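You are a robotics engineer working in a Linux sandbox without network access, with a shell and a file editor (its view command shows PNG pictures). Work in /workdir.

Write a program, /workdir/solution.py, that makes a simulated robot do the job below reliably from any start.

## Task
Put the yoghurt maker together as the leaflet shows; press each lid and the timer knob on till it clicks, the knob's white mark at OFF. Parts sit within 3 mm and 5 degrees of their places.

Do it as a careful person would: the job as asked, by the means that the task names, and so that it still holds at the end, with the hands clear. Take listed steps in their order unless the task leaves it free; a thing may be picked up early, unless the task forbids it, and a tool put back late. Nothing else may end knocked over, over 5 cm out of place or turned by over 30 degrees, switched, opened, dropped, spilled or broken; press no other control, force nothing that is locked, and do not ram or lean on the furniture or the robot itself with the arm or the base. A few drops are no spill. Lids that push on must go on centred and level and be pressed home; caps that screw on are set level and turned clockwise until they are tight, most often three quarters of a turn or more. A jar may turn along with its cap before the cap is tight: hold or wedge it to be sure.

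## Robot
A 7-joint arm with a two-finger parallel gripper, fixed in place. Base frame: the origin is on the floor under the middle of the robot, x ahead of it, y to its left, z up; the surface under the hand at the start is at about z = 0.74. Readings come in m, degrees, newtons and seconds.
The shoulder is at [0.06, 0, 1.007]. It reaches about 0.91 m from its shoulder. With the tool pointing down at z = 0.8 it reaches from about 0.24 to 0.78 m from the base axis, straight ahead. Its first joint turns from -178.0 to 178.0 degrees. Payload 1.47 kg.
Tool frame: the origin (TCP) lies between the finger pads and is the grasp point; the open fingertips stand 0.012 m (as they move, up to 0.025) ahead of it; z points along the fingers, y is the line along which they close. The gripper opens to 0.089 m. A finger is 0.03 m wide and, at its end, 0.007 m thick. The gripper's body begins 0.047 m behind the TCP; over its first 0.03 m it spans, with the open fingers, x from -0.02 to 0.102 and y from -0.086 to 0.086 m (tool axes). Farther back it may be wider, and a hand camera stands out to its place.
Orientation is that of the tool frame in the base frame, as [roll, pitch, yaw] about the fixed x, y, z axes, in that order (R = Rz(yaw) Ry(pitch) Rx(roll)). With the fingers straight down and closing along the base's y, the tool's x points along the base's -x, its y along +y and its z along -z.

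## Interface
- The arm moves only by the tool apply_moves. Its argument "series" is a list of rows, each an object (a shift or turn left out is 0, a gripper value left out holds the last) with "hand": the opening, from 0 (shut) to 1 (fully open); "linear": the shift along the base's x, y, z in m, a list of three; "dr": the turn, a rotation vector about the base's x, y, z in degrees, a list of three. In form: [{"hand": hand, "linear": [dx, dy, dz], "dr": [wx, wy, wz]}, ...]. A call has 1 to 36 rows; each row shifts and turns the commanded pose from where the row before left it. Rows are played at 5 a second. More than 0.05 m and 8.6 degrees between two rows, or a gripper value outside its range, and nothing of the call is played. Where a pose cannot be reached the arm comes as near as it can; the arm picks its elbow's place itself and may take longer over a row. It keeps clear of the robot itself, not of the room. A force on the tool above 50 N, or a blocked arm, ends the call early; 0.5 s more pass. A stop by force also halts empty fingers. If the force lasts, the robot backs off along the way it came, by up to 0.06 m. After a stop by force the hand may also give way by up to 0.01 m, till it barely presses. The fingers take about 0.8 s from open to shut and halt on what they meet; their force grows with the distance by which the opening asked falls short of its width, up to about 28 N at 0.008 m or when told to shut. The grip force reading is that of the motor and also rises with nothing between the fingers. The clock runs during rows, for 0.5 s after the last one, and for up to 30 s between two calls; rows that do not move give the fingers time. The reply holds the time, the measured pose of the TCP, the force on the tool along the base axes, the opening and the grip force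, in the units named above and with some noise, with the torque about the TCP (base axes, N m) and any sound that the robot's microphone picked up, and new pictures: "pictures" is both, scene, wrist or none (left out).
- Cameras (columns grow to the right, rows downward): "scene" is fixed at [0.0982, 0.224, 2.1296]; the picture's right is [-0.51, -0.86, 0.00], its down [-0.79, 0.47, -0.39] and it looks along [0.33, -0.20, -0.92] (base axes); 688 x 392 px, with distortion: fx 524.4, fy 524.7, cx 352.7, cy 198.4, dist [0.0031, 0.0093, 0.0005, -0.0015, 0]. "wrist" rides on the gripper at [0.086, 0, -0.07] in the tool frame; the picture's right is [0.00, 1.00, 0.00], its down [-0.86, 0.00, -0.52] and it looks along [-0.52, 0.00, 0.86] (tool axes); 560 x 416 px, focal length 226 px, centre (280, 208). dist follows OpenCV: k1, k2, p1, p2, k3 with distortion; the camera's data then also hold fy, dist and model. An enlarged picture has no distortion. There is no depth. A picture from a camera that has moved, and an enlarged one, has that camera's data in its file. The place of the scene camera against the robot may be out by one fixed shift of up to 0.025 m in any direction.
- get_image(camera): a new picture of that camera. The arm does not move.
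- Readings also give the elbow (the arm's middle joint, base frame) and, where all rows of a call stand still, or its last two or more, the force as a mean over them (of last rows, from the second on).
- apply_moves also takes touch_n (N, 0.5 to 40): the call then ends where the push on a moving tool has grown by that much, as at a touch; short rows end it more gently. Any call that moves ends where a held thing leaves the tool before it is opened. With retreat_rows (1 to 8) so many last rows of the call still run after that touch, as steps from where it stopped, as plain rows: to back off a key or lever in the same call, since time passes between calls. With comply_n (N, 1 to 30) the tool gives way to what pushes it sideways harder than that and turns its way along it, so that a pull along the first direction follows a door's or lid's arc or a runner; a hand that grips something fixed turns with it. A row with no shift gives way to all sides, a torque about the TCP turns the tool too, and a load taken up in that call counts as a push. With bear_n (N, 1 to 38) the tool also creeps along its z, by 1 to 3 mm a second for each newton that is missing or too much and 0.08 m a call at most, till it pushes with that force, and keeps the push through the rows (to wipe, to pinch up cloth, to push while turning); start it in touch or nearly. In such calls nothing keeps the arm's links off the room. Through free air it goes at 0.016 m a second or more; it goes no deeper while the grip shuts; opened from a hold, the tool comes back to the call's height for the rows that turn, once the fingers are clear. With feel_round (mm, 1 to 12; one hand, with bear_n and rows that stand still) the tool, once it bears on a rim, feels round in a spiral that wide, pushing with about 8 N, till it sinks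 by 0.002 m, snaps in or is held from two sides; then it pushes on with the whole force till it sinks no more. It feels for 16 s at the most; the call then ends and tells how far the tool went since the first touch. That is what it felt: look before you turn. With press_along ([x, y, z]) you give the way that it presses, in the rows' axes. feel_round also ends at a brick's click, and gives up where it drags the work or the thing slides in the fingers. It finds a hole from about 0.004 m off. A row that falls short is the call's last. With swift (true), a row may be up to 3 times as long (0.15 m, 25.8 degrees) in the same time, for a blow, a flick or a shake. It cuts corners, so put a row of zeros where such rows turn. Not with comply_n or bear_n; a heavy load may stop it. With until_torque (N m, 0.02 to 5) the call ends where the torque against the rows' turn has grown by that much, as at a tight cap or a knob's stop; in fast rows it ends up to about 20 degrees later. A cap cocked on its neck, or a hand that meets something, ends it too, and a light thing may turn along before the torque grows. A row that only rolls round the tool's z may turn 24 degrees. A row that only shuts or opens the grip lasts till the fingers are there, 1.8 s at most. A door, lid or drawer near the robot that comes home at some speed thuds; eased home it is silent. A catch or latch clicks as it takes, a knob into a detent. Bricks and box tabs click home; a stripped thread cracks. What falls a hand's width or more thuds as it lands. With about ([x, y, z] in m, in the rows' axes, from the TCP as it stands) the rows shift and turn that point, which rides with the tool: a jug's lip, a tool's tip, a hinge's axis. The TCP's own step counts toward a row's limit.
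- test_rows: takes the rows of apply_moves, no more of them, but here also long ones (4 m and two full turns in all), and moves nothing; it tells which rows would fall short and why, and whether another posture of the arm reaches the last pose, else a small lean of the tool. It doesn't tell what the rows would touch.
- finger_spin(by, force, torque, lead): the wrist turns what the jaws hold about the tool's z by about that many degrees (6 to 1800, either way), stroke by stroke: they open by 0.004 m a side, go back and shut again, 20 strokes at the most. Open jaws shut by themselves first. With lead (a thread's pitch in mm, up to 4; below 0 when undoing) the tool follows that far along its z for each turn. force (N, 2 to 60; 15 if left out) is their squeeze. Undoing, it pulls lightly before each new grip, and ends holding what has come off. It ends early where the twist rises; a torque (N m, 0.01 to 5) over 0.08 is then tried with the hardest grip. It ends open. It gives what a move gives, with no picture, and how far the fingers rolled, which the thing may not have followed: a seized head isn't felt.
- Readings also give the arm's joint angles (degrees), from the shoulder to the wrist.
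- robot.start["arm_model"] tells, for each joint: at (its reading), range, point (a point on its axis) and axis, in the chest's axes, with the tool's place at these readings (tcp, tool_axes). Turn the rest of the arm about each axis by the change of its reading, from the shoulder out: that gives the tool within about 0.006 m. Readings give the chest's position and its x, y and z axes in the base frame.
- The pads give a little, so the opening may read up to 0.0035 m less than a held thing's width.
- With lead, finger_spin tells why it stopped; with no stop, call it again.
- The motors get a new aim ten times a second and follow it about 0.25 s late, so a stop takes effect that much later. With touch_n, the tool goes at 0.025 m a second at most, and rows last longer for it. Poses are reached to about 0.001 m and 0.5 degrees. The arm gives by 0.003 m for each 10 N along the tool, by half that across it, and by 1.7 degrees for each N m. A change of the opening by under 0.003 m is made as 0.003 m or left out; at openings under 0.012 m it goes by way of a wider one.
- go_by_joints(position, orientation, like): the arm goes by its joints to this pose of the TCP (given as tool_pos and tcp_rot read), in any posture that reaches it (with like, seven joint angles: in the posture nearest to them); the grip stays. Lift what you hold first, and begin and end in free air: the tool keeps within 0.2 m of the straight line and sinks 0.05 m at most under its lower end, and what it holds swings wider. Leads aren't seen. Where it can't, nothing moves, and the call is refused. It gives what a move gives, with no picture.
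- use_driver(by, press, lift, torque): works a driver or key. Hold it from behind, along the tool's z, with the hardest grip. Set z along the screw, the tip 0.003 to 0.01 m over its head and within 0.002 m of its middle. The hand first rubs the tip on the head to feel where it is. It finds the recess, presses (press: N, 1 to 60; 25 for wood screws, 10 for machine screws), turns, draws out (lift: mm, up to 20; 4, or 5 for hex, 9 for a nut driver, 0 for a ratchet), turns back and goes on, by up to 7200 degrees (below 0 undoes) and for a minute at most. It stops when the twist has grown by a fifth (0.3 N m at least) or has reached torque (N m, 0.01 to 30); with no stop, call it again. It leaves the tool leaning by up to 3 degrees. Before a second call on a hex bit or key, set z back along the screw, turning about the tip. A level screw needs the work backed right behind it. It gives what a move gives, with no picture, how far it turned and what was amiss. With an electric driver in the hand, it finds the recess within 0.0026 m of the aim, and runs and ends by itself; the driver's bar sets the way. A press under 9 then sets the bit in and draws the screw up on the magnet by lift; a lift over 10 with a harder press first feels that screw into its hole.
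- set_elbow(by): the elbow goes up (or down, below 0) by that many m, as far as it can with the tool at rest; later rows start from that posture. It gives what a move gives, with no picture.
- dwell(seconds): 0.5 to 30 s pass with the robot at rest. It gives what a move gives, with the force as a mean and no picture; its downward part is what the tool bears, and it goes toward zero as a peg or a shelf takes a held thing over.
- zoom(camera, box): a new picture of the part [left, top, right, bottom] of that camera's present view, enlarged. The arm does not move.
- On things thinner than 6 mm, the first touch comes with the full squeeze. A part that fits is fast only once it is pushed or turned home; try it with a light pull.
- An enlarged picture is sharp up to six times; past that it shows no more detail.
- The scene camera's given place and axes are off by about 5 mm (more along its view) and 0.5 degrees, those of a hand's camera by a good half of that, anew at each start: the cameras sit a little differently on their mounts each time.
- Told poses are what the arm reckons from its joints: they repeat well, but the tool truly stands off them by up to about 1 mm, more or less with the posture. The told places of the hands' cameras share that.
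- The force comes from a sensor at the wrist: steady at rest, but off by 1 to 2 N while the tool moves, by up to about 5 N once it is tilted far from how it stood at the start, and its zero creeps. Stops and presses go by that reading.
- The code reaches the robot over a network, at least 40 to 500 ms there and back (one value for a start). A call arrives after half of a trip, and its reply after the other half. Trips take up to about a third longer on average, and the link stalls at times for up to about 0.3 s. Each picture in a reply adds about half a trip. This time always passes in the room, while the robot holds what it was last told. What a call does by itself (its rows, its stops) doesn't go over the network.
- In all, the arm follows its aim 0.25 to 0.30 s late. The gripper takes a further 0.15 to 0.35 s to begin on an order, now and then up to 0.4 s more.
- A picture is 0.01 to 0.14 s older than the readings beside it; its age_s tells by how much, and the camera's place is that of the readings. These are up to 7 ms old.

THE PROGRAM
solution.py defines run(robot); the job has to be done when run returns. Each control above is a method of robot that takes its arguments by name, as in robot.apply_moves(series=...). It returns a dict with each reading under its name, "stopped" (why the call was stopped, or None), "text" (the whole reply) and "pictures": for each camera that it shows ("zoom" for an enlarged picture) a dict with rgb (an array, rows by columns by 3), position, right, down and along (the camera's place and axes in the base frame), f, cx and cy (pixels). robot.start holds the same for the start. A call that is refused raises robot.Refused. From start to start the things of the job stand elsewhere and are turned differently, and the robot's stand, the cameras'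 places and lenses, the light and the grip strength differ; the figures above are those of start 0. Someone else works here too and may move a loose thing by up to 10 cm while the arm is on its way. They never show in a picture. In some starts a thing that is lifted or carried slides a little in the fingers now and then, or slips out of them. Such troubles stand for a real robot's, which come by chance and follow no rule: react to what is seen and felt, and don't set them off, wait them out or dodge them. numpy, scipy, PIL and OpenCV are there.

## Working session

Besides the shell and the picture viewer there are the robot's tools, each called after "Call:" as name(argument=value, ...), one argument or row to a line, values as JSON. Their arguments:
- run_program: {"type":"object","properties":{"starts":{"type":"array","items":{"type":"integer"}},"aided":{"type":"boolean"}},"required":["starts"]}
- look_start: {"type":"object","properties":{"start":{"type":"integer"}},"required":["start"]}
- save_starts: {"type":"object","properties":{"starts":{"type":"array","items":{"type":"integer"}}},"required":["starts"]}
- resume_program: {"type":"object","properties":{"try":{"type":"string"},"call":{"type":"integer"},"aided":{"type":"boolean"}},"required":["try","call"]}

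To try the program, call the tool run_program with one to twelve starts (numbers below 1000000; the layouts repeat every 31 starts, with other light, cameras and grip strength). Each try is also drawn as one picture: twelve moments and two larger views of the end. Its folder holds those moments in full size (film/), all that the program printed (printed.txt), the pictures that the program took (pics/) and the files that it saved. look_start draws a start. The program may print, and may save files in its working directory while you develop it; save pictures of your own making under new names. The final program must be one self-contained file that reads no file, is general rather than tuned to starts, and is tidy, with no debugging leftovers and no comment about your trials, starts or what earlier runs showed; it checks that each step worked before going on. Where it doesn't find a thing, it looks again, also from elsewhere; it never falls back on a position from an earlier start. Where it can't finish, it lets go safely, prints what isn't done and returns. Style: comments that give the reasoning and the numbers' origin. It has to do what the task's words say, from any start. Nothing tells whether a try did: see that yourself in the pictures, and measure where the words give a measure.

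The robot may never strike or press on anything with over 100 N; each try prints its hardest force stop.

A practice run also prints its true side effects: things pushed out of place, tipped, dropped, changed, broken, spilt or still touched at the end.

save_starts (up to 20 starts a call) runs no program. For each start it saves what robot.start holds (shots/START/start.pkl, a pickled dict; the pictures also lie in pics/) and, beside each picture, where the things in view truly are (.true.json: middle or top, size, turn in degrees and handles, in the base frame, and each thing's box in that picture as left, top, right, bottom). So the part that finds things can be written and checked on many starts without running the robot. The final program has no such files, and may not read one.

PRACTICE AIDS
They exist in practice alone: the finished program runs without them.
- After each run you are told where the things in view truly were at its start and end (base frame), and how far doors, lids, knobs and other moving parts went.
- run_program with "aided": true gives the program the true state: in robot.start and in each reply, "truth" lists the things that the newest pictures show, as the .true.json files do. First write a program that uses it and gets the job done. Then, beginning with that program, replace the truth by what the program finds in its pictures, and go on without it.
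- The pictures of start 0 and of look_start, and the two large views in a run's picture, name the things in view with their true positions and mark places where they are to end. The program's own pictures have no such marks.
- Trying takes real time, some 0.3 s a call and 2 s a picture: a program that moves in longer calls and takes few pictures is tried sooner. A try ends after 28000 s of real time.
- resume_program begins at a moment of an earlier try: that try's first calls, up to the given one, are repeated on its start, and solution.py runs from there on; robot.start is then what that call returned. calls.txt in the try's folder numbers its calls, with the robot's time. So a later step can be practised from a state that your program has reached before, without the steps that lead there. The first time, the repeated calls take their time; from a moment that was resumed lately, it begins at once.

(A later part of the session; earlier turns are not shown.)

```bash
cd /workdir && ls && wc -l src/* dev/*
```

```text
__pycache__
dev
pics
runs
shots
solution.py
src
start0
v
   213 src/a_head.py
   444 src/b_vision.py
   114 src/c_arm.py
    98 src/d_plan.py
   429 src/e_job.py
    23 dev/ba0.py
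    27 dev/ba1.py
    42 dev/ba2.py
    42 dev/ba3.py
    44 dev/ba4.py
     2 dev/build.sh
     0 dev/cal0.pkl
     1 dev/cal1.pkl
     2 dev/cal11.pkl
     0 dev/cal13.pkl
     0 dev/cal14.pkl
     0 dev/cal15.pkl
     0 dev/cal2.pkl
     3 dev/cal4.pkl
     0 dev/cal5.pkl
     0 dev/cal6.pkl
     0 dev/cal8.pkl
     0 dev/cal9.pkl
    40 dev/common.py
    34 dev/debug.py
    46 dev/lib.py
     2 dev/m3.npy
    13 dev/mont.py
    58 dev/off.py
    23 dev/prof.py
    41 dev/prof2.py
    22 dev/show.py
    15 dev/t2.py
    20 dev/t_cal.py
    19 dev/t_find.py
    26 dev/t_plan.py
     7 dev/x_run.py
     6 dev/x_survey.py
  1856 total
```

```bash
cd /workdir && cat src/a_head.py src/c_arm.py
```

```text
"""Puts the yoghurt maker together in the leaflet's order.

The leaflet's steps: 1 base, 2 rack (one hole facing the timer), 3 five jars,
4 five lids, 5 dome, 6 timer knob (mark at OFF).

The hand camera does all the measuring. It is first calibrated on the base.
Parts are found by colour and then located by fitting their outlines, both on
the table and again in the fingers just before they are set in.

Lengths are in metres and angles in degrees. A pose is a 4 x 4 matrix; that of
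a part has its origin in the middle of the part's foot and z up its axis.
"""
from dataclasses import dataclass
from functools import cache, cached_property

import cv2
import numpy as np
from scipy import ndimage
from scipy.spatial.transform import Rotation

MM = 0.001
UP = np.array([0.0, 0.0, 1.0])

# ------------------------------------------------------------------ the kit
# All sizes of the kit are measured on the parts, in calibrated close pictures.

TABLE_GUESS = 0.74      # the task's "about"; the calibration measures it

# The base's x axis points from the bowl's middle to the timer's spindle.
RIM_RADIUS, RIM_EDGE = 109.2 * MM, 64.6 * MM
BOWL_FLOOR = 34 * MM
DOME_LEDGE = 56 * MM
DIAL_HEIGHT = 36 * MM
SPINDLE = np.array([135, 0, 48]) * MM       # its top
# Print on the dial: middle of the ink (x, y) and half its extent, in mm.
DIAL_WORDS = np.array([
    [134.8, -23.6, 2.5, 7.5],       # OFF
    [158.3, -0.1, 2.2, 12.0],       # HOURS
    [143.1, 21.9, 3.0, 5.0],        # 12
    [127.4, 22.0, 3.0, 5.0],        # 10
    [115.2, 11.4, 3.0, 2.0],        # 8
    [112.2, -4.15, 3.0, 2.0],       # 6
]) * MM
OFF_BEARING = -90.0     # of the word OFF, seen from the spindle, in the base's axes

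# The rack's x axis points at one of its five holes.
RACK_RADIUS, RACK_TOP = 96.85 * MM, 21.2 * MM
HOLE_CIRCLE, HOLE_RADIUS = 63 * MM, 27.7 * MM
JARS = 5
LID_SEAT = 60 * MM      # a lid's foot over its jar's
KNOB_SEAT = 37.5 * MM


@dataclass(frozen=True)
class Kind:
    """One kind of loose part."""
    name: str
    count: int
    outline: tuple      # (radius, height) in mm of the round body that is fitted
    solid: tuple        # (radius, top) in mm of the cylinders that the hand must miss
    width: float        # across the place where it is gripped
    tips: float         # height of the fingertips over its foot in that grip
    period: float       # the turn after which it looks the same; 5 stands for round

    @property
    def radius(self):
        return self.solid[0][0] * MM

    @property
    def height(self):
        return self.solid[-1][1] * MM


RACK = Kind("rack", 1, (), ((97, 22), (9, 80)), 16 * MM, 48 * MM, 72)
JAR = Kind("jar", JARS, ((25.3, 0), (26.95, 3.4), (26.95, 54.3), (24, 70)),
           ((27, 70),), 54 * MM, 38 * MM, 5)
LID = Kind("lid", JARS, ((28.7, 0), (28.85, 13.2), (28.05, 14)),
           ((29.5, 14),), 59 * MM, 3.5 * MM, 5)
DOME = Kind("dome", 1, ((15.85, 72.3), (15.8, 94.9), (9, 98)),
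            ((103.5, 62), (95, 75), (15.5, 98)), 31 * MM, 79 * MM, 5)
KNOB = Kind("knob", 1, ((14.4, 0), (13.55, 17.6), (13.05, 18.5)),
            ((14.2, 19),), 28 * MM, 4.5 * MM, 360)
KINDS = (RACK, JAR, LID, DOME, KNOB)

# ------------------------------------------------------------------ the robot

SHOULDER = np.array([0.06, 0.0])
FULL_GAP = 88.8 * MM
# The hand camera's nominal place and its right, down and along axes (tool frame).
CAMERA_PLACE = np.array([0.0864, 0.0, -0.0695])
CAMERA_AXES = np.array([[0, 1, 0], [-0.856, 0, -0.517], [-0.517, 0, 0.856]])
CAMERA_AXES = CAMERA_AXES / np.linalg.norm(CAMERA_AXES, axis=1, keepdims=True)


class Trouble(Exception):
    """A step did not work; it may be tried again."""


# ------------------------------------------------------------------ geometry

def wrap(angle, period=360.0):
    return (angle + period / 2) % period - period / 2


def turn(vector):
    return Rotation.from_rotvec(vector, degrees=True).as_matrix()


def turn_between(new, old):
    return Rotation.from_matrix(new[:3, :3] @ old[:3, :3].T).as_rotvec(degrees=True)


def make_pose(place, axes=None):
    pose = np.eye(4)
    pose[:3, 3] = place
    if axes is not None:
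        pose[:3, :3] = axes
    return pose


def upright(place, yaw=0.0):
    return make_pose(place, turn(UP * yaw))


def shifted(pose, shift):
    return make_pose(pose[:3, 3] + shift, pose[:3, :3])


def carry(pose, points):
    """Points given in a pose's own frame, in the frame around it."""
    return np.asarray(points) @ pose[:3, :3].T + pose[:3, 3]


def heading(vector):
    return np.degrees(np.arctan2(vector[1], vector[0]))


def yaw_of(pose):
    return heading(pose[:, 0])


def lean_of(pose):
    return np.degrees(np.arccos(min(1.0, abs(pose[2, 2]))))


def apart(a, b):
    """Horizontal distance between two poses."""
    return np.linalg.norm(a[:2, 3] - b[:2, 3])


def bearing(place):
    """Direction of a place as seen from the shoulder."""
    return heading(place[:2] - SHOULDER)


def hand_axes(yaw, tilt=0.0):
    """Fingers down, the camera on the side `yaw`; they lean to that side by `tilt`."""
    return turn(UP * yaw) @ turn([0, -tilt, 0]) @ np.diag([1.0, -1.0, -1.0])


def circle(count):
    angles = np.arange(count) * 2 * np.pi / count
    return np.stack([np.cos(angles), np.sin(angles), np.zeros(count)], 1)


def least_squares(residuals, start, spread, scale, rounds=5):
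    """Gauss-Newton with Cauchy weights of that scale and a prior of that spread."""
    start, spread = np.asarray(start, float), np.asarray(spread, float)
    x, unit = start.copy(), np.eye(len(start))
    for _ in range(rounds):
        r = residuals(x)
        slope = np.stack([residuals(x + e * spread * 1e-3) - r for e in unit], 1) * 1e3
        weight = 1 / (scale ** 2 + r ** 2)
        x -= spread * np.linalg.solve(slope.T @ (slope * weight[:, None]) + unit,
                                      slope.T @ (weight * r) + (x - start) / spread)
    return x


# ------------------------------------------------------------------ the hand's shape

def fingertip(gap):
    """How far the fingertips stand ahead of the TCP.

    They swing on 55 mm links; the curve agrees with touches on the table at
    four openings (12.6 mm when open, 25 mm when nearly shut).
    """
    sideways = (35.5 * MM - (FULL_GAP - gap) / 2) / (55 * MM)
    return -29.6 * MM + 55 * MM * np.sqrt(1 - sideways ** 2)


def finger_boxes(gap):
    """Boxes (low corner, high corner) round both fingers and their links."""
    tip, half = fingertip(gap) / MM, gap / 2 / MM
    left = [((-15, half, tip - 17), (15, half + 7, tip)),
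            ((-15, half, tip - 36), (15, half + 14, tip - 17)),
            ((-19, half, tip - 50), (19, half + 23, tip - 36)),
            ((-20, half / 2, -100), (20, half + 42, tip - 50))]
    return np.array(left + [np.array(box) * [1, -1, 1] for box in left]) * MM


# Camera, gripper body and wrist, generously; the task gives the camera's side.
BODY_BOXES = np.array([((20, -50, -125), (102, 50, -52)),
                       ((-40, -55, -160), (40, 55, -72)),
                       ((-48, -48, -300), (48, 48, -160))]) * MM


def box_points(box, spacing):
    """A lattice over a box's faces."""
    lines = [np.linspace(a, b, int(abs(b - a) / spacing) + 2) for a, b in zip(*box)]
    points = np.stack(np.meshgrid(*lines), -1).reshape(-1, 3)
    return points[((points == box[0]) | (points == box[1])).any(1)]


# ------------------------------------------------------------------ the arm

MAX_TWIST = 160.0       # the last joint ends at 175 degrees


def twist_of(pose):
    """The hand's turn away from "camera outward", where the last joint reads 0."""
    return wrap(yaw_of(pose) - bearing(pose[:3, 3]))


class Arm:
    """The robot's controls, with absolute poses and the latest readings."""

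    def __init__(self, robot):
        self.robot = robot
        self.opening = FULL_GAP
        self.clicks = 0         # how many snaps and clicks have been heard
        self._note(robot.start)
        # The reach, from the arm's own model: the shoulder, the two links at
        # full stretch, and the wrist's place behind and beside the TCP.
        model = robot.start["arm_model"]
        shoulder, elbow, wrist = np.array(model["point"])[[1, 3, 5]]
        self.shoulder = shoulder + robot.start["chest position"]
        self.stretch = np.linalg.norm(elbow - shoulder) + np.linalg.norm(wrist - elbow)
        lever = np.array(model["tool_axes"]) @ (np.array(model["tcp"]) - wrist)
        self.wrist_behind, self.wrist_beside = lever[2], np.hypot(lever[0], lever[1])

    def _note(self, reply):
        axes = Rotation.from_euler("xyz", reply["tcp_rot"], degrees=True).as_matrix()
        self.pose = make_pose(reply["tool_pos"], axes)
        self.gap = reply["finger_gap"]
        self.force = np.array(reply["wrist_force"])
        self.stopped = reply["stopped"]
        self.clicks += any(sound in str(reply.get("heard")) for sound in ("snap", "click"))

    def wrist(self, pose):
        behind = pose[:3, 3] - self.wrist_behind * pose[:3, 2]
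        across = behind - self.shoulder
        across -= (across @ pose[:3, 2]) * pose[:3, 2]
        return behind - self.wrist_beside * across / np.linalg.norm(across)

    def spare_reach(self, pose):
        """How far the arm is from its full stretch, where it stalls."""
        return self.stretch - np.linalg.norm(self.wrist(pose) - self.shoulder)

    def within_reach(self, pose):
        """The pose, drawn in toward the shoulder as far as need be."""
        while self.spare_reach(pose) < 15 * MM:
            pose = shifted(pose, (self.shoulder - pose[:3, 3]) * [0.01, 0.01, 0])
        return pose

    def play(self, steps, **stops):
        """Plays (shift, turn) rows; tells whether they all ran."""
        rows = [{"hand": float(np.clip(self.opening / FULL_GAP, 0, 1)),
                 "linear": [float(v) for v in shift], "dr": [float(v) for v in swing]}
                for shift, swing in steps]
        for first in range(0, len(rows), 36):
            self._note(self.robot.apply_moves(series=rows[first:first + 36], **stops))
            if self.stopped:
                return False
        return True

    def rest(self, rows=2, **stops):
        return self.play([(np.zeros(3), np.zeros(3))] * rows, **stops)

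    def grip(self, opening):
        self.opening = opening
        self.rest(1)

    def shift(self, shift, step=0.02, **stops):
        count = int(np.linalg.norm(shift) / step) + 1
        return self.play([(np.asarray(shift) / count, np.zeros(3))] * count, **stops)

    def go(self, goal, step=0.04):
        """A straight move; the hand turns the way round that its last joint allows."""
        start = self.pose
        sweep = (bearing(goal[:3, 3]) + twist_of(goal)) - (bearing(start[:3, 3]) + twist_of(start))
        if abs(wrap(sweep)) < 15:
            sweep = wrap(sweep)
        way = goal[:3, 3] - start[:3, 3]
        tip_over = turn_between(turn(-UP * sweep) @ goal[:3, :3], start)
        count = int(max(np.linalg.norm(way) / step, np.hypot(sweep, np.linalg.norm(tip_over)) / 7)) + 1
        # Half steps at both ends ease what is carried into and out of the move.
        shares = np.array([0.5] + [1.0] * (count - 1) + [0.5]) / count if count > 1 else np.ones(1)
        axes = [turn(UP * sweep * s) @ turn(tip_over * s) for s in np.append(0, shares.cumsum())]
        ran = self.play([(way * s, turn_between(b, a)) for s, a, b in zip(shares, axes, axes[1:])])
        if not ran or np.linalg.norm(self.pose[:3, 3] - goal[:3, 3]) > 5 * MM:
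            raise Trouble(f"a move ended early ({self.stopped or 'out of reach'})")

    def nudge(self, now, goal):
        """The small move from a pose that the camera's data give, which are the finer ones."""
        way, swing = goal[:3, 3] - now[:3, 3], turn_between(goal, now)
        count = int(max(np.linalg.norm(way) / 0.01, np.linalg.norm(swing) / 4)) + 1
        self.play([(way / count, swing / count)] * count)

    def rise(self, height, step=0.03):
        if self.pose[2, 3] < height - 2 * MM:
            self.shift(UP * (height - self.pose[2, 3]), step)

    def unfold(self, goal):
        """Goes there by the joints, into the plain elbow-up posture."""
        angles = Rotation.from_matrix(goal[:3, :3]).as_euler("xyz", degrees=True)
        like = [bearing(goal[:3, 3]), 10, 0, 100, 0, 80, -twist_of(goal)]
        self._note(self.robot.go_by_joints(position=goal[:3, 3].tolist(), orientation=angles.tolist(),
                                           like=[float(v) for v in like]))

    def photo(self):
        reply = self.robot.get_image(camera="wrist")
        return reply["pictures"]["wrist"]

    def zoom(self, box):
        return self.robot.zoom(camera="wrist", box=[int(round(v)) for v in box])["pictures"]["zoom"]
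```

```bash
cd /workdir && cat src/b_vision.py
```

```text
# ------------------------------------------------------------------ pictures

class Picture:
    """A picture of the hand camera, with the camera's corrected place."""

    def __init__(self, data, mount, gap, table_colour=None):
        self.rgb = data["rgb"].astype(np.float32)
        self.size = np.array(self.rgb.shape[1::-1])
        self.focal, self.centre = data["f"], np.array([data["cx"], data["cy"]])
        told = Rotation.from_matrix([data["right"], data["down"], data["along"]]).as_matrix()
        axes = told.T @ CAMERA_AXES
        self.tool = make_pose(data["position"] - axes @ CAMERA_PLACE, axes)
        self.gap = gap
        self.remount(mount)

        # Ratios of colours don't change with shade, and against the blue table
        # they don't change with the colour cast either. White lies at warm
        # +0.145 and tint 0, the glass at tint +0.02 to +0.07, the green parts at
        # tint +0.6, the lids at warm +0.8.
        self.smooth = cv2.GaussianBlur(self.rgb, (0, 0), 1.0)
        red, green, blue = np.moveaxis(np.log(self.smooth + 4), -1, 0)
        colour = np.stack([(red - blue) / 2, green - (red + blue) / 2])
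        self.light = (red + green + blue) / 3
        self.table_colour = self._table_colour(colour) if table_colour is None else table_colour
        self.warm, self.tint = colour - self.table_colour[:, None, None]

    def _table_colour(self, colour):
        """The table is the bluest thing that fills much of a wide view."""
        lit = colour[:, self.light > np.median(self.light) - 0.5]
        return np.median(lit[:, lit[0] < np.percentile(lit[0], 10) + 0.05], axis=1)

    def remount(self, mount):
        """`mount`: the camera's shift and turn off its nominal place (tool axes)."""
        self.eye = carry(self.tool, CAMERA_PLACE + mount[:3])
        self.axes = CAMERA_AXES @ (self.tool[:3, :3] @ turn(mount[3:])).T

    def project(self, points):
        seen = (points - self.eye) @ self.axes.T
        return self.centre + self.focal * seen[..., :2] / np.maximum(seen[..., 2:], 1e-3)

    def pixel_size(self, point):
        return (point - self.eye) @ self.axes[2] / self.focal

    def sample(self, image, pixels, outside=0.0):
        at = (pixels - 0.5).astype(np.float32)      # pixel centres lie at +0.5
        flat = at.reshape(len(at), -1, 2)
        values = cv2.remap(image.astype(np.float32), flat[..., 0], flat[..., 1],
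                           cv2.INTER_LINEAR, borderValue=outside)
        return values.reshape(at.shape[:-1])

    @cached_property
    def clear(self):
        """Where the view is not blocked by the hand itself."""
        mask = np.ones(self.rgb.shape[:2], np.uint8)
        for box in finger_boxes(self.gap):
            corners = self.project(carry(self.tool, box_points(box, 1.0)))
            cv2.fillConvexPoly(mask, cv2.convexHull(np.int32(corners.clip(-1e4, 1e4))), 0)
        # The camera's own bracket cuts the view off from 35 degrees below its axis on.
        mask[max(0, int(self.centre[1] + 0.7 * self.focal)):] = 0
        mask[:2], mask[-2:], mask[:, :2], mask[:, -2:] = 0, 0, 0, 0
        return mask

    def hide(self, kind, pose):
        """Takes a part in the foreground out of the clear view."""
        points = np.concatenate([circle(48) * (kind.radius + MM) + UP * z
                                 for z in (0, kind.solid[0][1] * MM)])
        pixels = self.project(carry(pose, points)).clip(-1e4, 1e4)
        cv2.fillConvexPoly(self.clear, cv2.convexHull(np.int32(pixels)), 0)

    @cached_property
    def masks(self):
        """Which pixels have the colour of the table and of each part."""
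        plain = np.abs(self.tint) < 0.12
        blue = plain & (self.warm < 0.08) & (self.clear > 0)
        light = self.light - np.median(self.light[blue] if blue.any() else self.light)
        dark = light < -0.7
        green = (self.tint > 0.3) & (self.warm < 0.4)
        return {"table": blue & ~dark,
                "white": plain & (self.warm > 0.09) & (light > -0.5),
                "rack": green, "dome": green,
                "lid": (self.warm > 0.45) & (self.tint > 0.15),
                "knob": (plain & (self.warm > 0.05)) * (-light / 0.5).clip(0, 1),
                "jar": np.where(plain & ~dark, self.tint / 0.04, 0).clip(-1, 1)}

    def contrast(self, name):
        """An image that is higher on this part than beside it.

        It is linear in the pixel values where it can be, so that an edge lies
        halfway down the step, and scaled so that a plain edge is a step of 1.
        """
        red, green, blue = np.moveaxis(self.smooth, -1, 0)
        if name == "jar":
            return self.tint / 0.02
        if name == "lid":
            return ((red + green) / 2 - blue) / 40
        if name == "knob":
            return -(red + green + blue) / 100
        if name == "base":
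            return (red - blue * np.exp(2 * self.table_colour[0])) / 20
        return (green - (red + blue) / 2) / 20


# ------------------------------------------------------------------ finding parts

CELL = 3 * MM
GRID = np.stack(np.meshgrid(np.arange(0.15, 1.05, CELL), np.arange(-0.8, 0.8, CELL),
                            indexing="ij"), -1)     # all that the arm can reach


class TopView:
    """Several pictures laid over each other as seen from straight above."""

    def __init__(self, pictures, table):
        self.pictures, self.table = pictures, table

    def layer(self, name, height):
        """A colour's share of each cell at that height, and where any picture sees."""
        points = np.dstack([GRID, np.full(GRID.shape[:2], self.table + height)])
        total, seen = np.zeros((2,) + GRID.shape[:2], np.float32)
        for picture in self.pictures:
            pixels = picture.project(points)
            # Steep views smear tall things least, so they count most.
            rays = points - picture.eye
            weight = (rays[..., 2] ** 2 / (rays ** 2).sum(-1)) ** 3
            weight *= picture.sample(cv2.erode(picture.clear, np.ones((15, 15))), pixels)
            total += weight * picture.sample(picture.masks[name], pixels)
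            seen += weight
        return total / np.maximum(seen, 1e-6), (seen > 1e-3).astype(np.float32)

    @staticmethod
    def mean(layer, inner, outer):
        """A layer's mean over a ring round each cell; 0 where under half is seen."""
        reach = int(outer / CELL) + 1
        distance = np.hypot(*np.mgrid[-reach:reach + 1, -reach:reach + 1]) * CELL
        ring = ((distance >= inner) & (distance <= outer)).astype(np.float32)
        total, seen = (cv2.filter2D(image, -1, ring / ring.sum(), borderType=cv2.BORDER_CONSTANT)
                       for image in layer)
        return np.where(seen > 0.5, total / np.maximum(seen, 0.5), 0)

    @cached_property
    def margin(self):
        """How far each cell lies inside the table's edge."""
        blue = ndimage.binary_opening(self.layer("table", 0.0)[0] > 0.5, iterations=3)
        labels, count = ndimage.label(blue)
        top = np.zeros(blue.shape, np.uint8)
        if count:
            cells = np.argwhere(labels == 1 + np.bincount(labels[blue] - 1).argmax())
            cv2.fillConvexPoly(top, cv2.convexHull(np.int32(cells[:, ::-1])), 1)
        return ndimage.distance_transform_edt(np.pad(top, 1))[1:-1, 1:-1] * CELL

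    def peaks(self, score, least, spacing, count):
        places = []
        score = cv2.GaussianBlur(score.astype(np.float32), (0, 0), 1.0)
        while len(places) < count and score.max() > least:
            near = np.linalg.norm(GRID - GRID.reshape(-1, 2)[score.argmax()], axis=-1) < spacing
            top = near & (score > 0.9 * score.max())
            places.append(np.append(GRID[top].mean(0), self.table))
            score[near] = 0
        return places

    def find_base(self):
        """A white ring with table round it; the timer sticks out on one side."""
        white = self.layer("white", RIM_EDGE)
        table = self.layer("table", RIM_EDGE)
        score = (self.mean(white, 0.095, 0.108) * self.mean(table, 0.114, 0.13)
                 * (1 - self.mean(table, 0, 0.095)))
        for place in self.peaks(score, 0.3, 0.2, 1):
            white, table = self.layer("white", DIAL_HEIGHT), self.layer("table", DIAL_HEIGHT)
            # Only the timer has table on both its sides; the leaflet is wider.
            pod, free = self.mean(white, 0, 0.026), self.mean(table, 0, 0.012)
            yaws = np.arange(0.0, 360, 1)
            probes = np.array([[0.138, 0, 0], [0.145, 0.052, 0], [0.145, -0.052, 0]])
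            cells = np.stack([carry(upright(place, yaw), probes)[:, :2] for yaw in yaws])
            cells = ((cells - GRID[0, 0]) / CELL).T
            fit = [ndimage.map_coordinates(image, cells[:, k], order=1)
                   for k, image in enumerate((pod, free, free))]
            fit = fit[0] * (fit[1] + fit[2])
            if fit.max() > 0.5:
                return upright(place, heading(circle(360)[fit > 0.9 * fit.max()].sum(0)))
        return None

    def find(self, kind, count, base):
        """Rough poses of the parts of one kind that are loose on the table.

        Each is a patch of its colour and size. Table must show round it, which
        rules out the leaflet's drawings and whatever lies on other tables.
        """
        # (height of the patch, its radius, the ring of table round it), in mm
        height, radius, inner, outer = np.array(
            {"rack": (21, 95, 103, 120), "jar": (35, 24, 42, 56), "lid": (12, 27, 36, 48),
             "dome": (88, 14, 28, 50), "knob": (12, 12, 22, 36)}[kind.name]) * MM
        own = self.layer(kind.name, height)
        score = self.mean(own, 0, radius) - self.mean(own, inner, outer).clip(0)
        score *= self.mean(self.layer("table", height), inner, outer) > 0.5
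        score *= self.margin > 25 * MM
        score *= np.linalg.norm(GRID - base[:2, 3], axis=-1) > RIM_RADIUS + radius / 2
        places = self.peaks(score, 0.3, 1.7 * radius, count)
        return [upright(p, self._rack_yaw(own[0], p) if kind is RACK else 0) for p in places]

    @staticmethod
    def _rack_yaw(green, place):
        """The holes are the five dips in the green along their circle."""
        cells = (place[:2] + HOLE_CIRCLE * circle(120)[:, :2] - GRID[0, 0]) / CELL
        wave = np.fft.fft(-ndimage.map_coordinates(green, cells.T, order=1))[JARS]
        return -np.degrees(np.angle(wave)) / JARS

    def find_leaflet(self, base):
        """The two ends of the leaflet's foot: the long straight edge of white near the base."""
        white, _ = self.layer("white", 0.0)
        local = carry(np.linalg.inv(base), np.dstack([GRID, GRID[..., 0]]))
        distance = np.linalg.norm(local[..., :2], axis=-1)
        behind = (white > 0.5) & (distance > 0.14) & (distance < 0.32) & (local[..., 0] < 0)
        labels, count = ndimage.label(ndimage.binary_opening(
            ndimage.binary_closing(behind, iterations=2), iterations=2))
        if not count:
            return None
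        points = GRID[labels == 1 + np.bincount(labels[labels > 0] - 1).argmax()]
        hull = cv2.approxPolyDP(cv2.convexHull(np.float32(points)), 0.01, True)[:, 0]
        edges = [np.array(e) for e in zip(hull, np.roll(hull, 1, 0)) if np.linalg.norm(e[0] - e[1]) > 0.15]
        return min(edges, key=lambda e: np.linalg.norm(e.mean(0) - base[:2, 3]), default=None)


# ------------------------------------------------------------------ fitting outlines

def silhouette(picture, pose, profile, count=160):
    """Points (in the part's frame) along a round body's outline, and its normals in the picture."""
    points = np.concatenate([circle(96) * r + UP * z for r, z in profile]) * MM
    pixels = picture.project(carry(pose, points))
    hull = cv2.convexHull(np.float32(pixels), returnPoints=False).ravel()
    points, pixels = points[np.append(hull, hull[0])], pixels[np.append(hull, hull[0])]
    sides = np.diff(pixels, axis=0)
    lengths = np.linalg.norm(sides, axis=1)
    marks = np.append(0, np.cumsum(lengths))
    along = (np.arange(count) + 0.5) * marks[-1] / count
    side = np.searchsorted(marks, along) - 1
    share = ((along - marks[side]) / lengths[side])[:, None]
    normals = sides[side][:, ::-1] * [1, -1] / lengths[side, None]
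    normals *= np.sign(((pixels[side] - pixels.mean(0)) * normals).sum(1))[:, None]
    return points[side] * (1 - share) + points[side + 1] * share, normals


def brink(picture, pose, middle, radius, count):
    """The stretch of a circular edge whose wall is hidden, so that the top ends sharply.

    A negative radius stands for a hole.
    """
    outward = circle(count)
    points = middle + radius * outward
    world = carry(pose, points)
    pixels = picture.project(world)
    along = picture.project(carry(pose, points + np.cross(UP, outward) * 1e-4)) - pixels
    normals = along[:, ::-1] * [1, -1] / np.linalg.norm(along, axis=1, keepdims=True)
    ahead = picture.project(carry(pose, points + outward * 1e-4)) - pixels
    normals *= np.sign((ahead * normals).sum(1))[:, None]
    hidden = ((picture.eye - world) * (outward @ pose[:3, :3].T)).sum(1) < 0
    return points[hidden], normals[hidden]


def hole_middles(rack):
    return carry(rack, HOLE_CIRCLE * circle(JARS))


def outline(picture, kind, pose):
    """The edges of a part (None: the base) that this picture can show."""
    if kind is None:
        pieces = [brink(picture, pose, UP * RIM_EDGE, RIM_RADIUS, 160)]
    elif kind is RACK:
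        pieces = [brink(picture, pose, UP * RACK_TOP, RACK_RADIUS, 120)]
        pieces += [brink(picture, pose, middle + UP * RACK_TOP, -HOLE_RADIUS, 48)
                   for middle in hole_middles(np.eye(4))]
    else:
        pieces = [silhouette(picture, pose, kind.outline)]
    points, normals = (np.concatenate(column) for column in zip(*pieces))
    pixels = picture.project(carry(pose, points))
    free = np.ones(len(points), bool)
    for step in (-4, 4):
        free &= picture.sample(picture.clear, pixels + step * normals) > 0.99
    return points[free], normals[free]


def drop_across(picture, image, pixels, normals):
    """How far the image falls over 3 px outward."""
    return (picture.sample(image, pixels - 1.5 * normals, np.nan)
            - picture.sample(image, pixels + 1.5 * normals, np.nan))


def best_shift(picture, image, pixels, normals, reach):
    """The shift of a whole outline that lays most of it on edges, faint or strong."""
    best = np.zeros(2)
    for span in (reach, reach / 8):
        steps = np.linspace(-span, span, 25)
        shifts = best + np.stack(np.meshgrid(steps, steps), -1).reshape(-1, 2)
        blurred = cv2.GaussianBlur(image, (0, 0), max(0.5, span / 16))
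        drop = drop_across(picture, blurred, pixels + shifts[:, None], normals * max(1, span / 16))
        best = shifts[np.tanh(2 * np.nan_to_num(drop)).sum(1).argmax()]
    return best


def trace(picture, image, pixels, normals, span):
    """The steepest fall along each normal: where it is, and whether it is a real edge."""
    steps = np.arange(-span, span + 0.25, 0.5)
    across = normals[:, None]
    drop = np.nan_to_num(drop_across(picture, image, pixels[:, None] + across * steps[:, None], across))
    drop = ndimage.gaussian_filter1d(drop, 1.0, axis=1, mode="nearest")
    peak, rows = drop.argmax(1), np.arange(len(drop))
    inner = peak.clip(1, len(steps) - 2)
    before, top, after = (drop[rows, inner + k] for k in (-1, 0, 1))
    nudge = ((after - before) / (2 * (2 * top - before - after) + 1e-9)).clip(-1, 1)
    return pixels + normals * (steps[inner] + 0.5 * nudge)[:, None], (top > 0.25) & (peak == inner)


def fit_outline(picture, kind, guess, spread, axes=None, reach=8 * MM):
    """Moves a part's model onto its edges in the picture.

    `spread`: how far it may shift (m) along, and turn about, each of `axes`.
    Returns the pose and the share of the outline that lies on an edge.
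    """
    axes = np.eye(3) if axes is None else axes
    image = picture.contrast(kind.name if kind else "base")
    pivot = carry(guess, UP * (kind.tips if kind else 0))

    def moved(x):
        swing = turn(axes @ x[3:])
        return make_pose(pivot + axes @ x[:3] + swing @ (guess[:3, 3] - pivot),
                         swing @ guess[:3, :3])

    pose, support = guess, 0.0
    for stage, span in enumerate((5, 4, 2.5, 2.5)):
        points, normals = outline(picture, kind, pose)
        if len(points) < 20:
            return guess, 0.0
        pixels = picture.project(carry(pose, points))
        if stage == 0:
            pixels += best_shift(picture, image, pixels, normals, reach / picture.pixel_size(pivot))
        edge, real = trace(picture, image, pixels, normals, span)

        def misses(x):
            return ((picture.project(carry(moved(x), points)) - edge) * normals).sum(1)[real]

        x = least_squares(misses, np.zeros(6), np.maximum(spread, 1e-6), 1.5 if stage == 0 else 0.8, 8)
        pose, support = moved(x), np.sum(np.abs(misses(x)) < 1.5) / len(points)
    return pose, support


def read_dial(picture, base, reach):
    """Finds the dial's words: their numbers in DIAL_WORDS and their places in the picture."""
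    step = 0.2 * MM
    line = np.arange(-0.04 - reach, 0.04 + reach, step)
    x, y = np.meshgrid(SPINDLE[0] + line, line, indexing="ij")
    pixels = picture.project(carry(base, np.dstack([x, y, np.full_like(x, DIAL_HEIGHT)])))
    grey = picture.sample(picture.rgb[..., 1], pixels)
    clear = picture.sample(picture.clear, pixels)
    # Ink is what is darker than its surroundings and under 3 mm thick.
    paper = cv2.morphologyEx(cv2.GaussianBlur(grey, (0, 0), 1), cv2.MORPH_CLOSE, np.ones((15, 15)))
    ink = (1 - grey / np.maximum(paper, 1) - 0.05).clip(0) * clear

    def window(word, margin):
        return (np.abs(x - word[0]) < word[2] + margin) & (np.abs(y - word[1]) < word[3] + margin)

    pattern = sum(2.0 * window(word, 0) - window(word, 2 * MM) for word in DIAL_WORDS)
    border = int(reach / step)
    match = cv2.matchTemplate(np.float32(ink), np.float32(pattern[border:-border, border:-border]), cv2.TM_CCORR)
    offset = (np.array(np.unravel_index(match.argmax(), match.shape)) - border) * step
    numbers, places = [], []
    for number, word in enumerate(DIAL_WORDS):
        word = word + np.append(offset, [0, 0])
        for _ in range(3):
            inside = window(word, 1.2 * MM)
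            weight = ink * inside + 1e-9
            word[:2] = np.average(x, weights=weight), np.average(y, weights=weight)
        # A word counts if it is wholly in view, with bare white dial round it.
        frame = window(word, 2 * MM) & ~inside
        if (inside.any() and clear[inside].min() > 0.99 and ink[inside].mean() > 0.015
                and ink[frame].mean() < 0.15 * ink[inside].mean()
                and np.abs(word[:2] - DIAL_WORDS[number, :2] - offset).max() < 2 * MM):
            numbers.append(number)
            places.append(picture.project(carry(base, [word[0], word[1], DIAL_HEIGHT])))
    return numbers, np.reshape(places, (-1, 2))


def fit_base(pictures, base, mount, spread, reach=10 * MM):
    """Fits the base's rim and dial in all pictures, and the camera's mount along with them.

    `spread`: how far off the base's x, y, z and yaw and the mount's six values may be.
    Returns the base's pose, the mount, the share of the rim on edges and the
    number of words that agree.
    """
    start = np.concatenate([base[:3, 3], [yaw_of(base)], mount])
    spread = np.maximum(spread, 1e-7)
    words = np.column_stack([DIAL_WORDS[:, :2], np.full(len(DIAL_WORDS), DIAL_HEIGHT)])
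    x = start
    for stage, span in enumerate((6, 4, 2.5)):
        base, seen, total = upright(x[:3], x[3]), [], 0
        for picture in pictures:
            picture.remount(x[4:])
            image = picture.contrast("base")
            points, normals = outline(picture, None, base)
            pixels, real = picture.project(carry(base, points)), np.zeros(len(points), bool)
            if len(points) >= 20:
                if stage == 0:
                    pixels += best_shift(picture, image, pixels, normals,
                                         reach / picture.pixel_size(base[:3, 3]))
                pixels, real = trace(picture, image, pixels, normals, span)
            total += len(points)
            numbers, places = read_dial(picture, base, reach if stage < 2 else 3 * MM)
            seen.append((picture, points[real], normals[real], pixels[real], words[numbers], places))

        def misses(x):
            pose, rim, dial = upright(x[:3], x[3]), [], []
            for picture, points, normals, edge, inked, places in seen:
                picture.remount(x[4:])
                rim.append(((picture.project(carry(pose, points)) - edge) * normals).sum(1))
                dial.append(picture.project(carry(pose, inked)) - places)
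            return np.concatenate(rim), np.concatenate(dial)

        def residuals(x):
            rim, dial = misses(x)       # a word is as telling as five edge points
            return np.concatenate([rim] + [dial.ravel()] * 5)

        x = least_squares(residuals, start, spread, (3, 1.5, 0.8)[stage], 8)
    rim, dial = misses(x)
    return (upright(x[:3], x[3]), x[4:], np.sum(np.abs(rim) < 1.5) / max(total, 1),
            int(np.sum(np.linalg.norm(dial, axis=1) < 2.5)))


def read_mark(picture, knob):
    """The knob's pose, turned so that its x axis runs out along the white mark."""
    line = np.arange(-15, 15, 0.1) * MM
    x, y = np.meshgrid(line, line, indexing="ij")
    pixels = picture.project(carry(knob, np.dstack([x, y, np.full_like(x, 19 * MM)])))
    grey = picture.sample(picture.smooth.min(-1), pixels)
    top = (np.hypot(x, y) < 11.5 * MM) & (picture.sample(picture.clear, pixels) > 0.99)
    if not top.any() or grey[top].max() < 1.8 * np.median(grey[top]):
        return None
    labels, _ = ndimage.label(top & (grey > (grey[top].max() + np.median(grey[top])) / 2))
    mark = labels == labels[top][grey[top].argmax()]
    points = np.stack([x[mark], y[mark]], 1)
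    _, sizes, directions = np.linalg.svd(points - points.mean(0), full_matrices=False)
    if len(points) < 500 or sizes[0] < 2 * sizes[1]:    # the mark is a bar, 2.4 x 11 mm
        return None
    direction = directions[0] * np.sign(directions[0] @ points.mean(0))
    return knob @ upright(np.zeros(3), heading(direction))
```

```bash
cd /workdir && cat src/d_plan.py; cat dev/build.sh dev/debug.py dev/x_run.py
```

```text
# ------------------------------------------------------------------ planning grips

OPEN_TO_TAKE = 20 * MM      # how much wider than a part the fingers come down round it
OPEN_TO_LEAVE = 8 * MM      # and leave it; there is little room between the jars
CARRY_HEIGHT = 125 * MM     # of a carried part's foot: over the dome and the rack's post
LEAFLET_LEAN = 30.0         # it leans back by about 35 degrees


def grip_pose(kind, part, twist, tilt):
    """The tool's pose that holds an upright part.

    A tilted finger reaches down with one corner of its 30 mm wide end, so then
    that corner is brought to the part's middle instead of the finger's.
    """
    axes = hand_axes(bearing(part[:3, 3]) + twist, tilt)
    corner = 12 * MM * min(1, tilt / 25)
    height = kind.tips + (15 * MM - corner) * np.sin(np.radians(tilt))
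    return make_pose(part[:3, 3] + UP * height - axes @ [-corner, 0, fingertip(kind.width)], axes)


@cache
def hand_points(gap):
    return np.concatenate([box_points(box, 8 * MM) for box in finger_boxes(gap)]
                          + [box_points(box, 16 * MM) for box in BODY_BOXES])


class Room:
    """All that stands on the table, as rings (x, y, inner, outer, top) and the leaflet's wedge."""

    def __init__(self, base, leaflet, parts):
        self.table, self.leaflet = base[2, 3], leaflet
        middle, spindle = base[:2, 3], carry(base, SPINDLE)[:2]
        rings = [(*middle, 99 * MM, 110 * MM, self.table + 66 * MM),
                 (*middle, -1, 110 * MM, self.table + BOWL_FLOOR - 10 * MM),
                 (*spindle, -1, 44 * MM, self.table + DIAL_HEIGHT - 10 * MM)]
        rings += [(*pose[:2, 3], -1, radius * MM, pose[2, 3] + top * MM)
                  for kind, pose in parts for radius, top in kind.solid]
        self.rings = np.array(rings)
        self.safe_height = max(self.table + CARRY_HEIGHT, self.rings[:, 4].max() + 15 * MM)

    def clearance(self, points):
        """The least distance of these points from any obstacle."""
        x, y, inner, outer, top = self.rings.T
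        distance = np.hypot(points[:, :1] - x, points[:, 1:2] - y)
        beside, over = np.maximum(distance - outer, inner - distance), points[:, 2:] - top
        least = np.where((beside > 0) & (over > 0), np.hypot(beside, over), np.maximum(beside, over)).min()
        if self.leaflet is not None:
            middle, half = self.leaflet.mean(0), (self.leaflet[1] - self.leaflet[0]) / 2
            along = half / np.linalg.norm(half)
            back = np.array([along[1], -along[0]])
            back *= np.sign(back @ (middle - SHOULDER))
            lean = np.radians(LEAFLET_LEAN)
            ahead = (points[:, 2] - self.table) * np.sin(lean) - (points[:, :2] - middle) @ back * np.cos(lean)
            aside = np.abs((points[:, :2] - middle) @ along) - np.linalg.norm(half)
            least = min(least, np.maximum(ahead, aside).min())
        return least


def hand_clearance(arm, room, hand, gap):
    """Of the hand, the wrist and the forearm; the last two are taken as 110 mm thick."""
    wrist = arm.wrist(hand)
    forearm = wrist + np.linspace(0, 0.5, 12)[:, None] * (arm.shoulder - wrist)
    return min(room.clearance(carry(hand, hand_points(gap))),
               room.clearance(forearm) - 55 * MM, wrist[2] - room.table - 55 * MM)


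def plan_grip(arm, kind, part, goal, room, steepest, period):
    """The best grip that suits both ends of a move: (hand at the part, the goal as it will be met).

    All obstacles reach down to the table and the hand comes straight from above,
    so only its lowest pose needs checking. Returns None if there is no such grip.
    """
    def merit(pose, twist, tilt, gap):
        hand = grip_pose(kind, pose, twist, tilt)
        spare = min(arm.spare_reach(hand), arm.spare_reach(shifted(hand, UP * (room.safe_height - pose[2, 3]))))
        if abs(twist) > MAX_TWIST or spare < 6 * MM:
            return -np.inf
        room_left = hand_clearance(arm, room, hand, gap)
        if room_left < 2 * MM:
            return -np.inf
        # In mm of room: more than 15 gain nothing, and twist and tilt cost a little.
        return (min(room_left, 15 * MM) + min(spare, 20 * MM) / 2) / MM - abs(twist) / 60 - tilt / 6

    swing = (yaw_of(goal) - bearing(goal[:3, 3])) - (yaw_of(part) - bearing(part[:3, 3]))
    best, found = -np.inf, None
    for tilt in range(0, steepest + 1, 5):
        arrive = cache(lambda twist: merit(goal, twist, tilt, kind.width + OPEN_TO_LEAVE))
        for twist in range(-160, 161, 5):
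            leave = merit(part, twist, tilt, kind.width + OPEN_TO_TAKE)
            for extra in np.arange(0, 360, period) if leave > -np.inf else ():
                total = leave + arrive(round(wrap(twist + swing + extra)))
                if total > best:
                    best, found = total, (grip_pose(kind, part, twist, tilt), goal @ upright(np.zeros(3), extra))
        if best > 50 - (tilt + 5) / 3:      # no steeper grip can do better
            break
    return found


#!/bin/bash
cd /workdir; cat src/[a-e]_*.py > solution.py; for f in "$@"; do cat dev/$f.py >> solution.py; done; python3 -m py_compile solution.py; date

# ---- dev only
import pickle as _pk, time as _tm
np.set_printoptions(precision=2,suppress=True,linewidth=200)
_NAME={'rack':'rack','jar':'jar','lid':'lid','cover':'dome','knob':'knob','base':'base','leaflet':'leaflet'}
class Rec:
    def __init__(s,r):
        s.r=r; s.start=r.start; s.Refused=r.Refused; s.n=0; s.truth=r.start.get('truth'); s.f=open('rec.pkl','wb'); s.log=open('log.txt','w'); s._save('start',{},r.start)
    def _save(s,name,k,rep):
        rep=dict(rep)
        if rep.get('pictures'): rep['pictures']={c:dict(p,rgb=cv2.imencode('.png',p['rgb'])[1]) for c,p in rep['pictures'].items()}
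        _pk.dump((name,k,rep),s.f); s.f.flush()
    def __getattr__(s,name):
        f=getattr(s.r,name)
        def g(**k):
            s.n+=1; rep=f(**k); s._save(name,k,rep)
            if rep.get('truth'): s.truth=rep['truth']
            a={x:y for x,y in k.items() if x!='series'}
            if 'series' in k: a['n']=len(k['series']); a['d']=np.round(np.sum([r.get('linear',[0,0,0]) for r in k['series']],0)*1000,1).tolist(); a['h']=round(k['series'][-1].get('hand',-1)*88.8,1)
            extra=[l for l in rep['text'].split('\n') if not l.startswith(('t:','tool_pos','tcp_rot','wrist_force','moment','finger_gap','grip_force','joint','elbow','chest','truth'))]
            if name in('zoom','get_image'): s.log.write(f'{s.n} {name}\n')
            else: s.log.write(f"{s.n} {name[:5]} {a} t={rep.get('t')} p={rep.get('tool_pos')} F={rep.get('wrist_force')} gap={rep.get('finger_gap')} q={np.round(rep.get('joint angles',[0])).astype(int).tolist()} {' / '.join(extra)[:300]}\n")
            s.log.flush(); return rep
        return g
_R=[None]
def note(*a): print(f'[{_R[0].n}]',*[round(float(x),2) if isinstance(x,(float,np.floating)) else x for x in a],flush=True)
def keep(picture,kind,guess,pose):
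    _pk.dump((picture.tool,picture.gap,kind.name if kind else None,guess,pose,_R[0].n),_R[1]); _R[1].flush()
def audit(kind,tool,held):
    T=[t for t in (_R[0].truth or []) if _NAME.get(t['name'].split()[-1])==kind.name]
    if not T: return
    mid=carry(tool@held,UP*kind.height/2); t=min(T,key=lambda t:np.linalg.norm(mid-t['centre']))
    d=(np.array(t['centre'])-mid)*1000
    note('  truth' if np.linalg.norm(d)<2 and not t['tilt'] else '  TRUTH OFF',d@tool[:3,:3],t['tilt'])
def run(robot):
    import sys
    sys.stdout=open('out.txt','w')
    robot=Rec(robot); _R[:]=[robot,open('keep.pkl','wb')]; j=Job(robot)
    try: j.assemble()
    finally:
        _pk.dump((j.base,j.mount,j.table_colour),open('cal.pkl','wb')); sys.stdout.flush()
```

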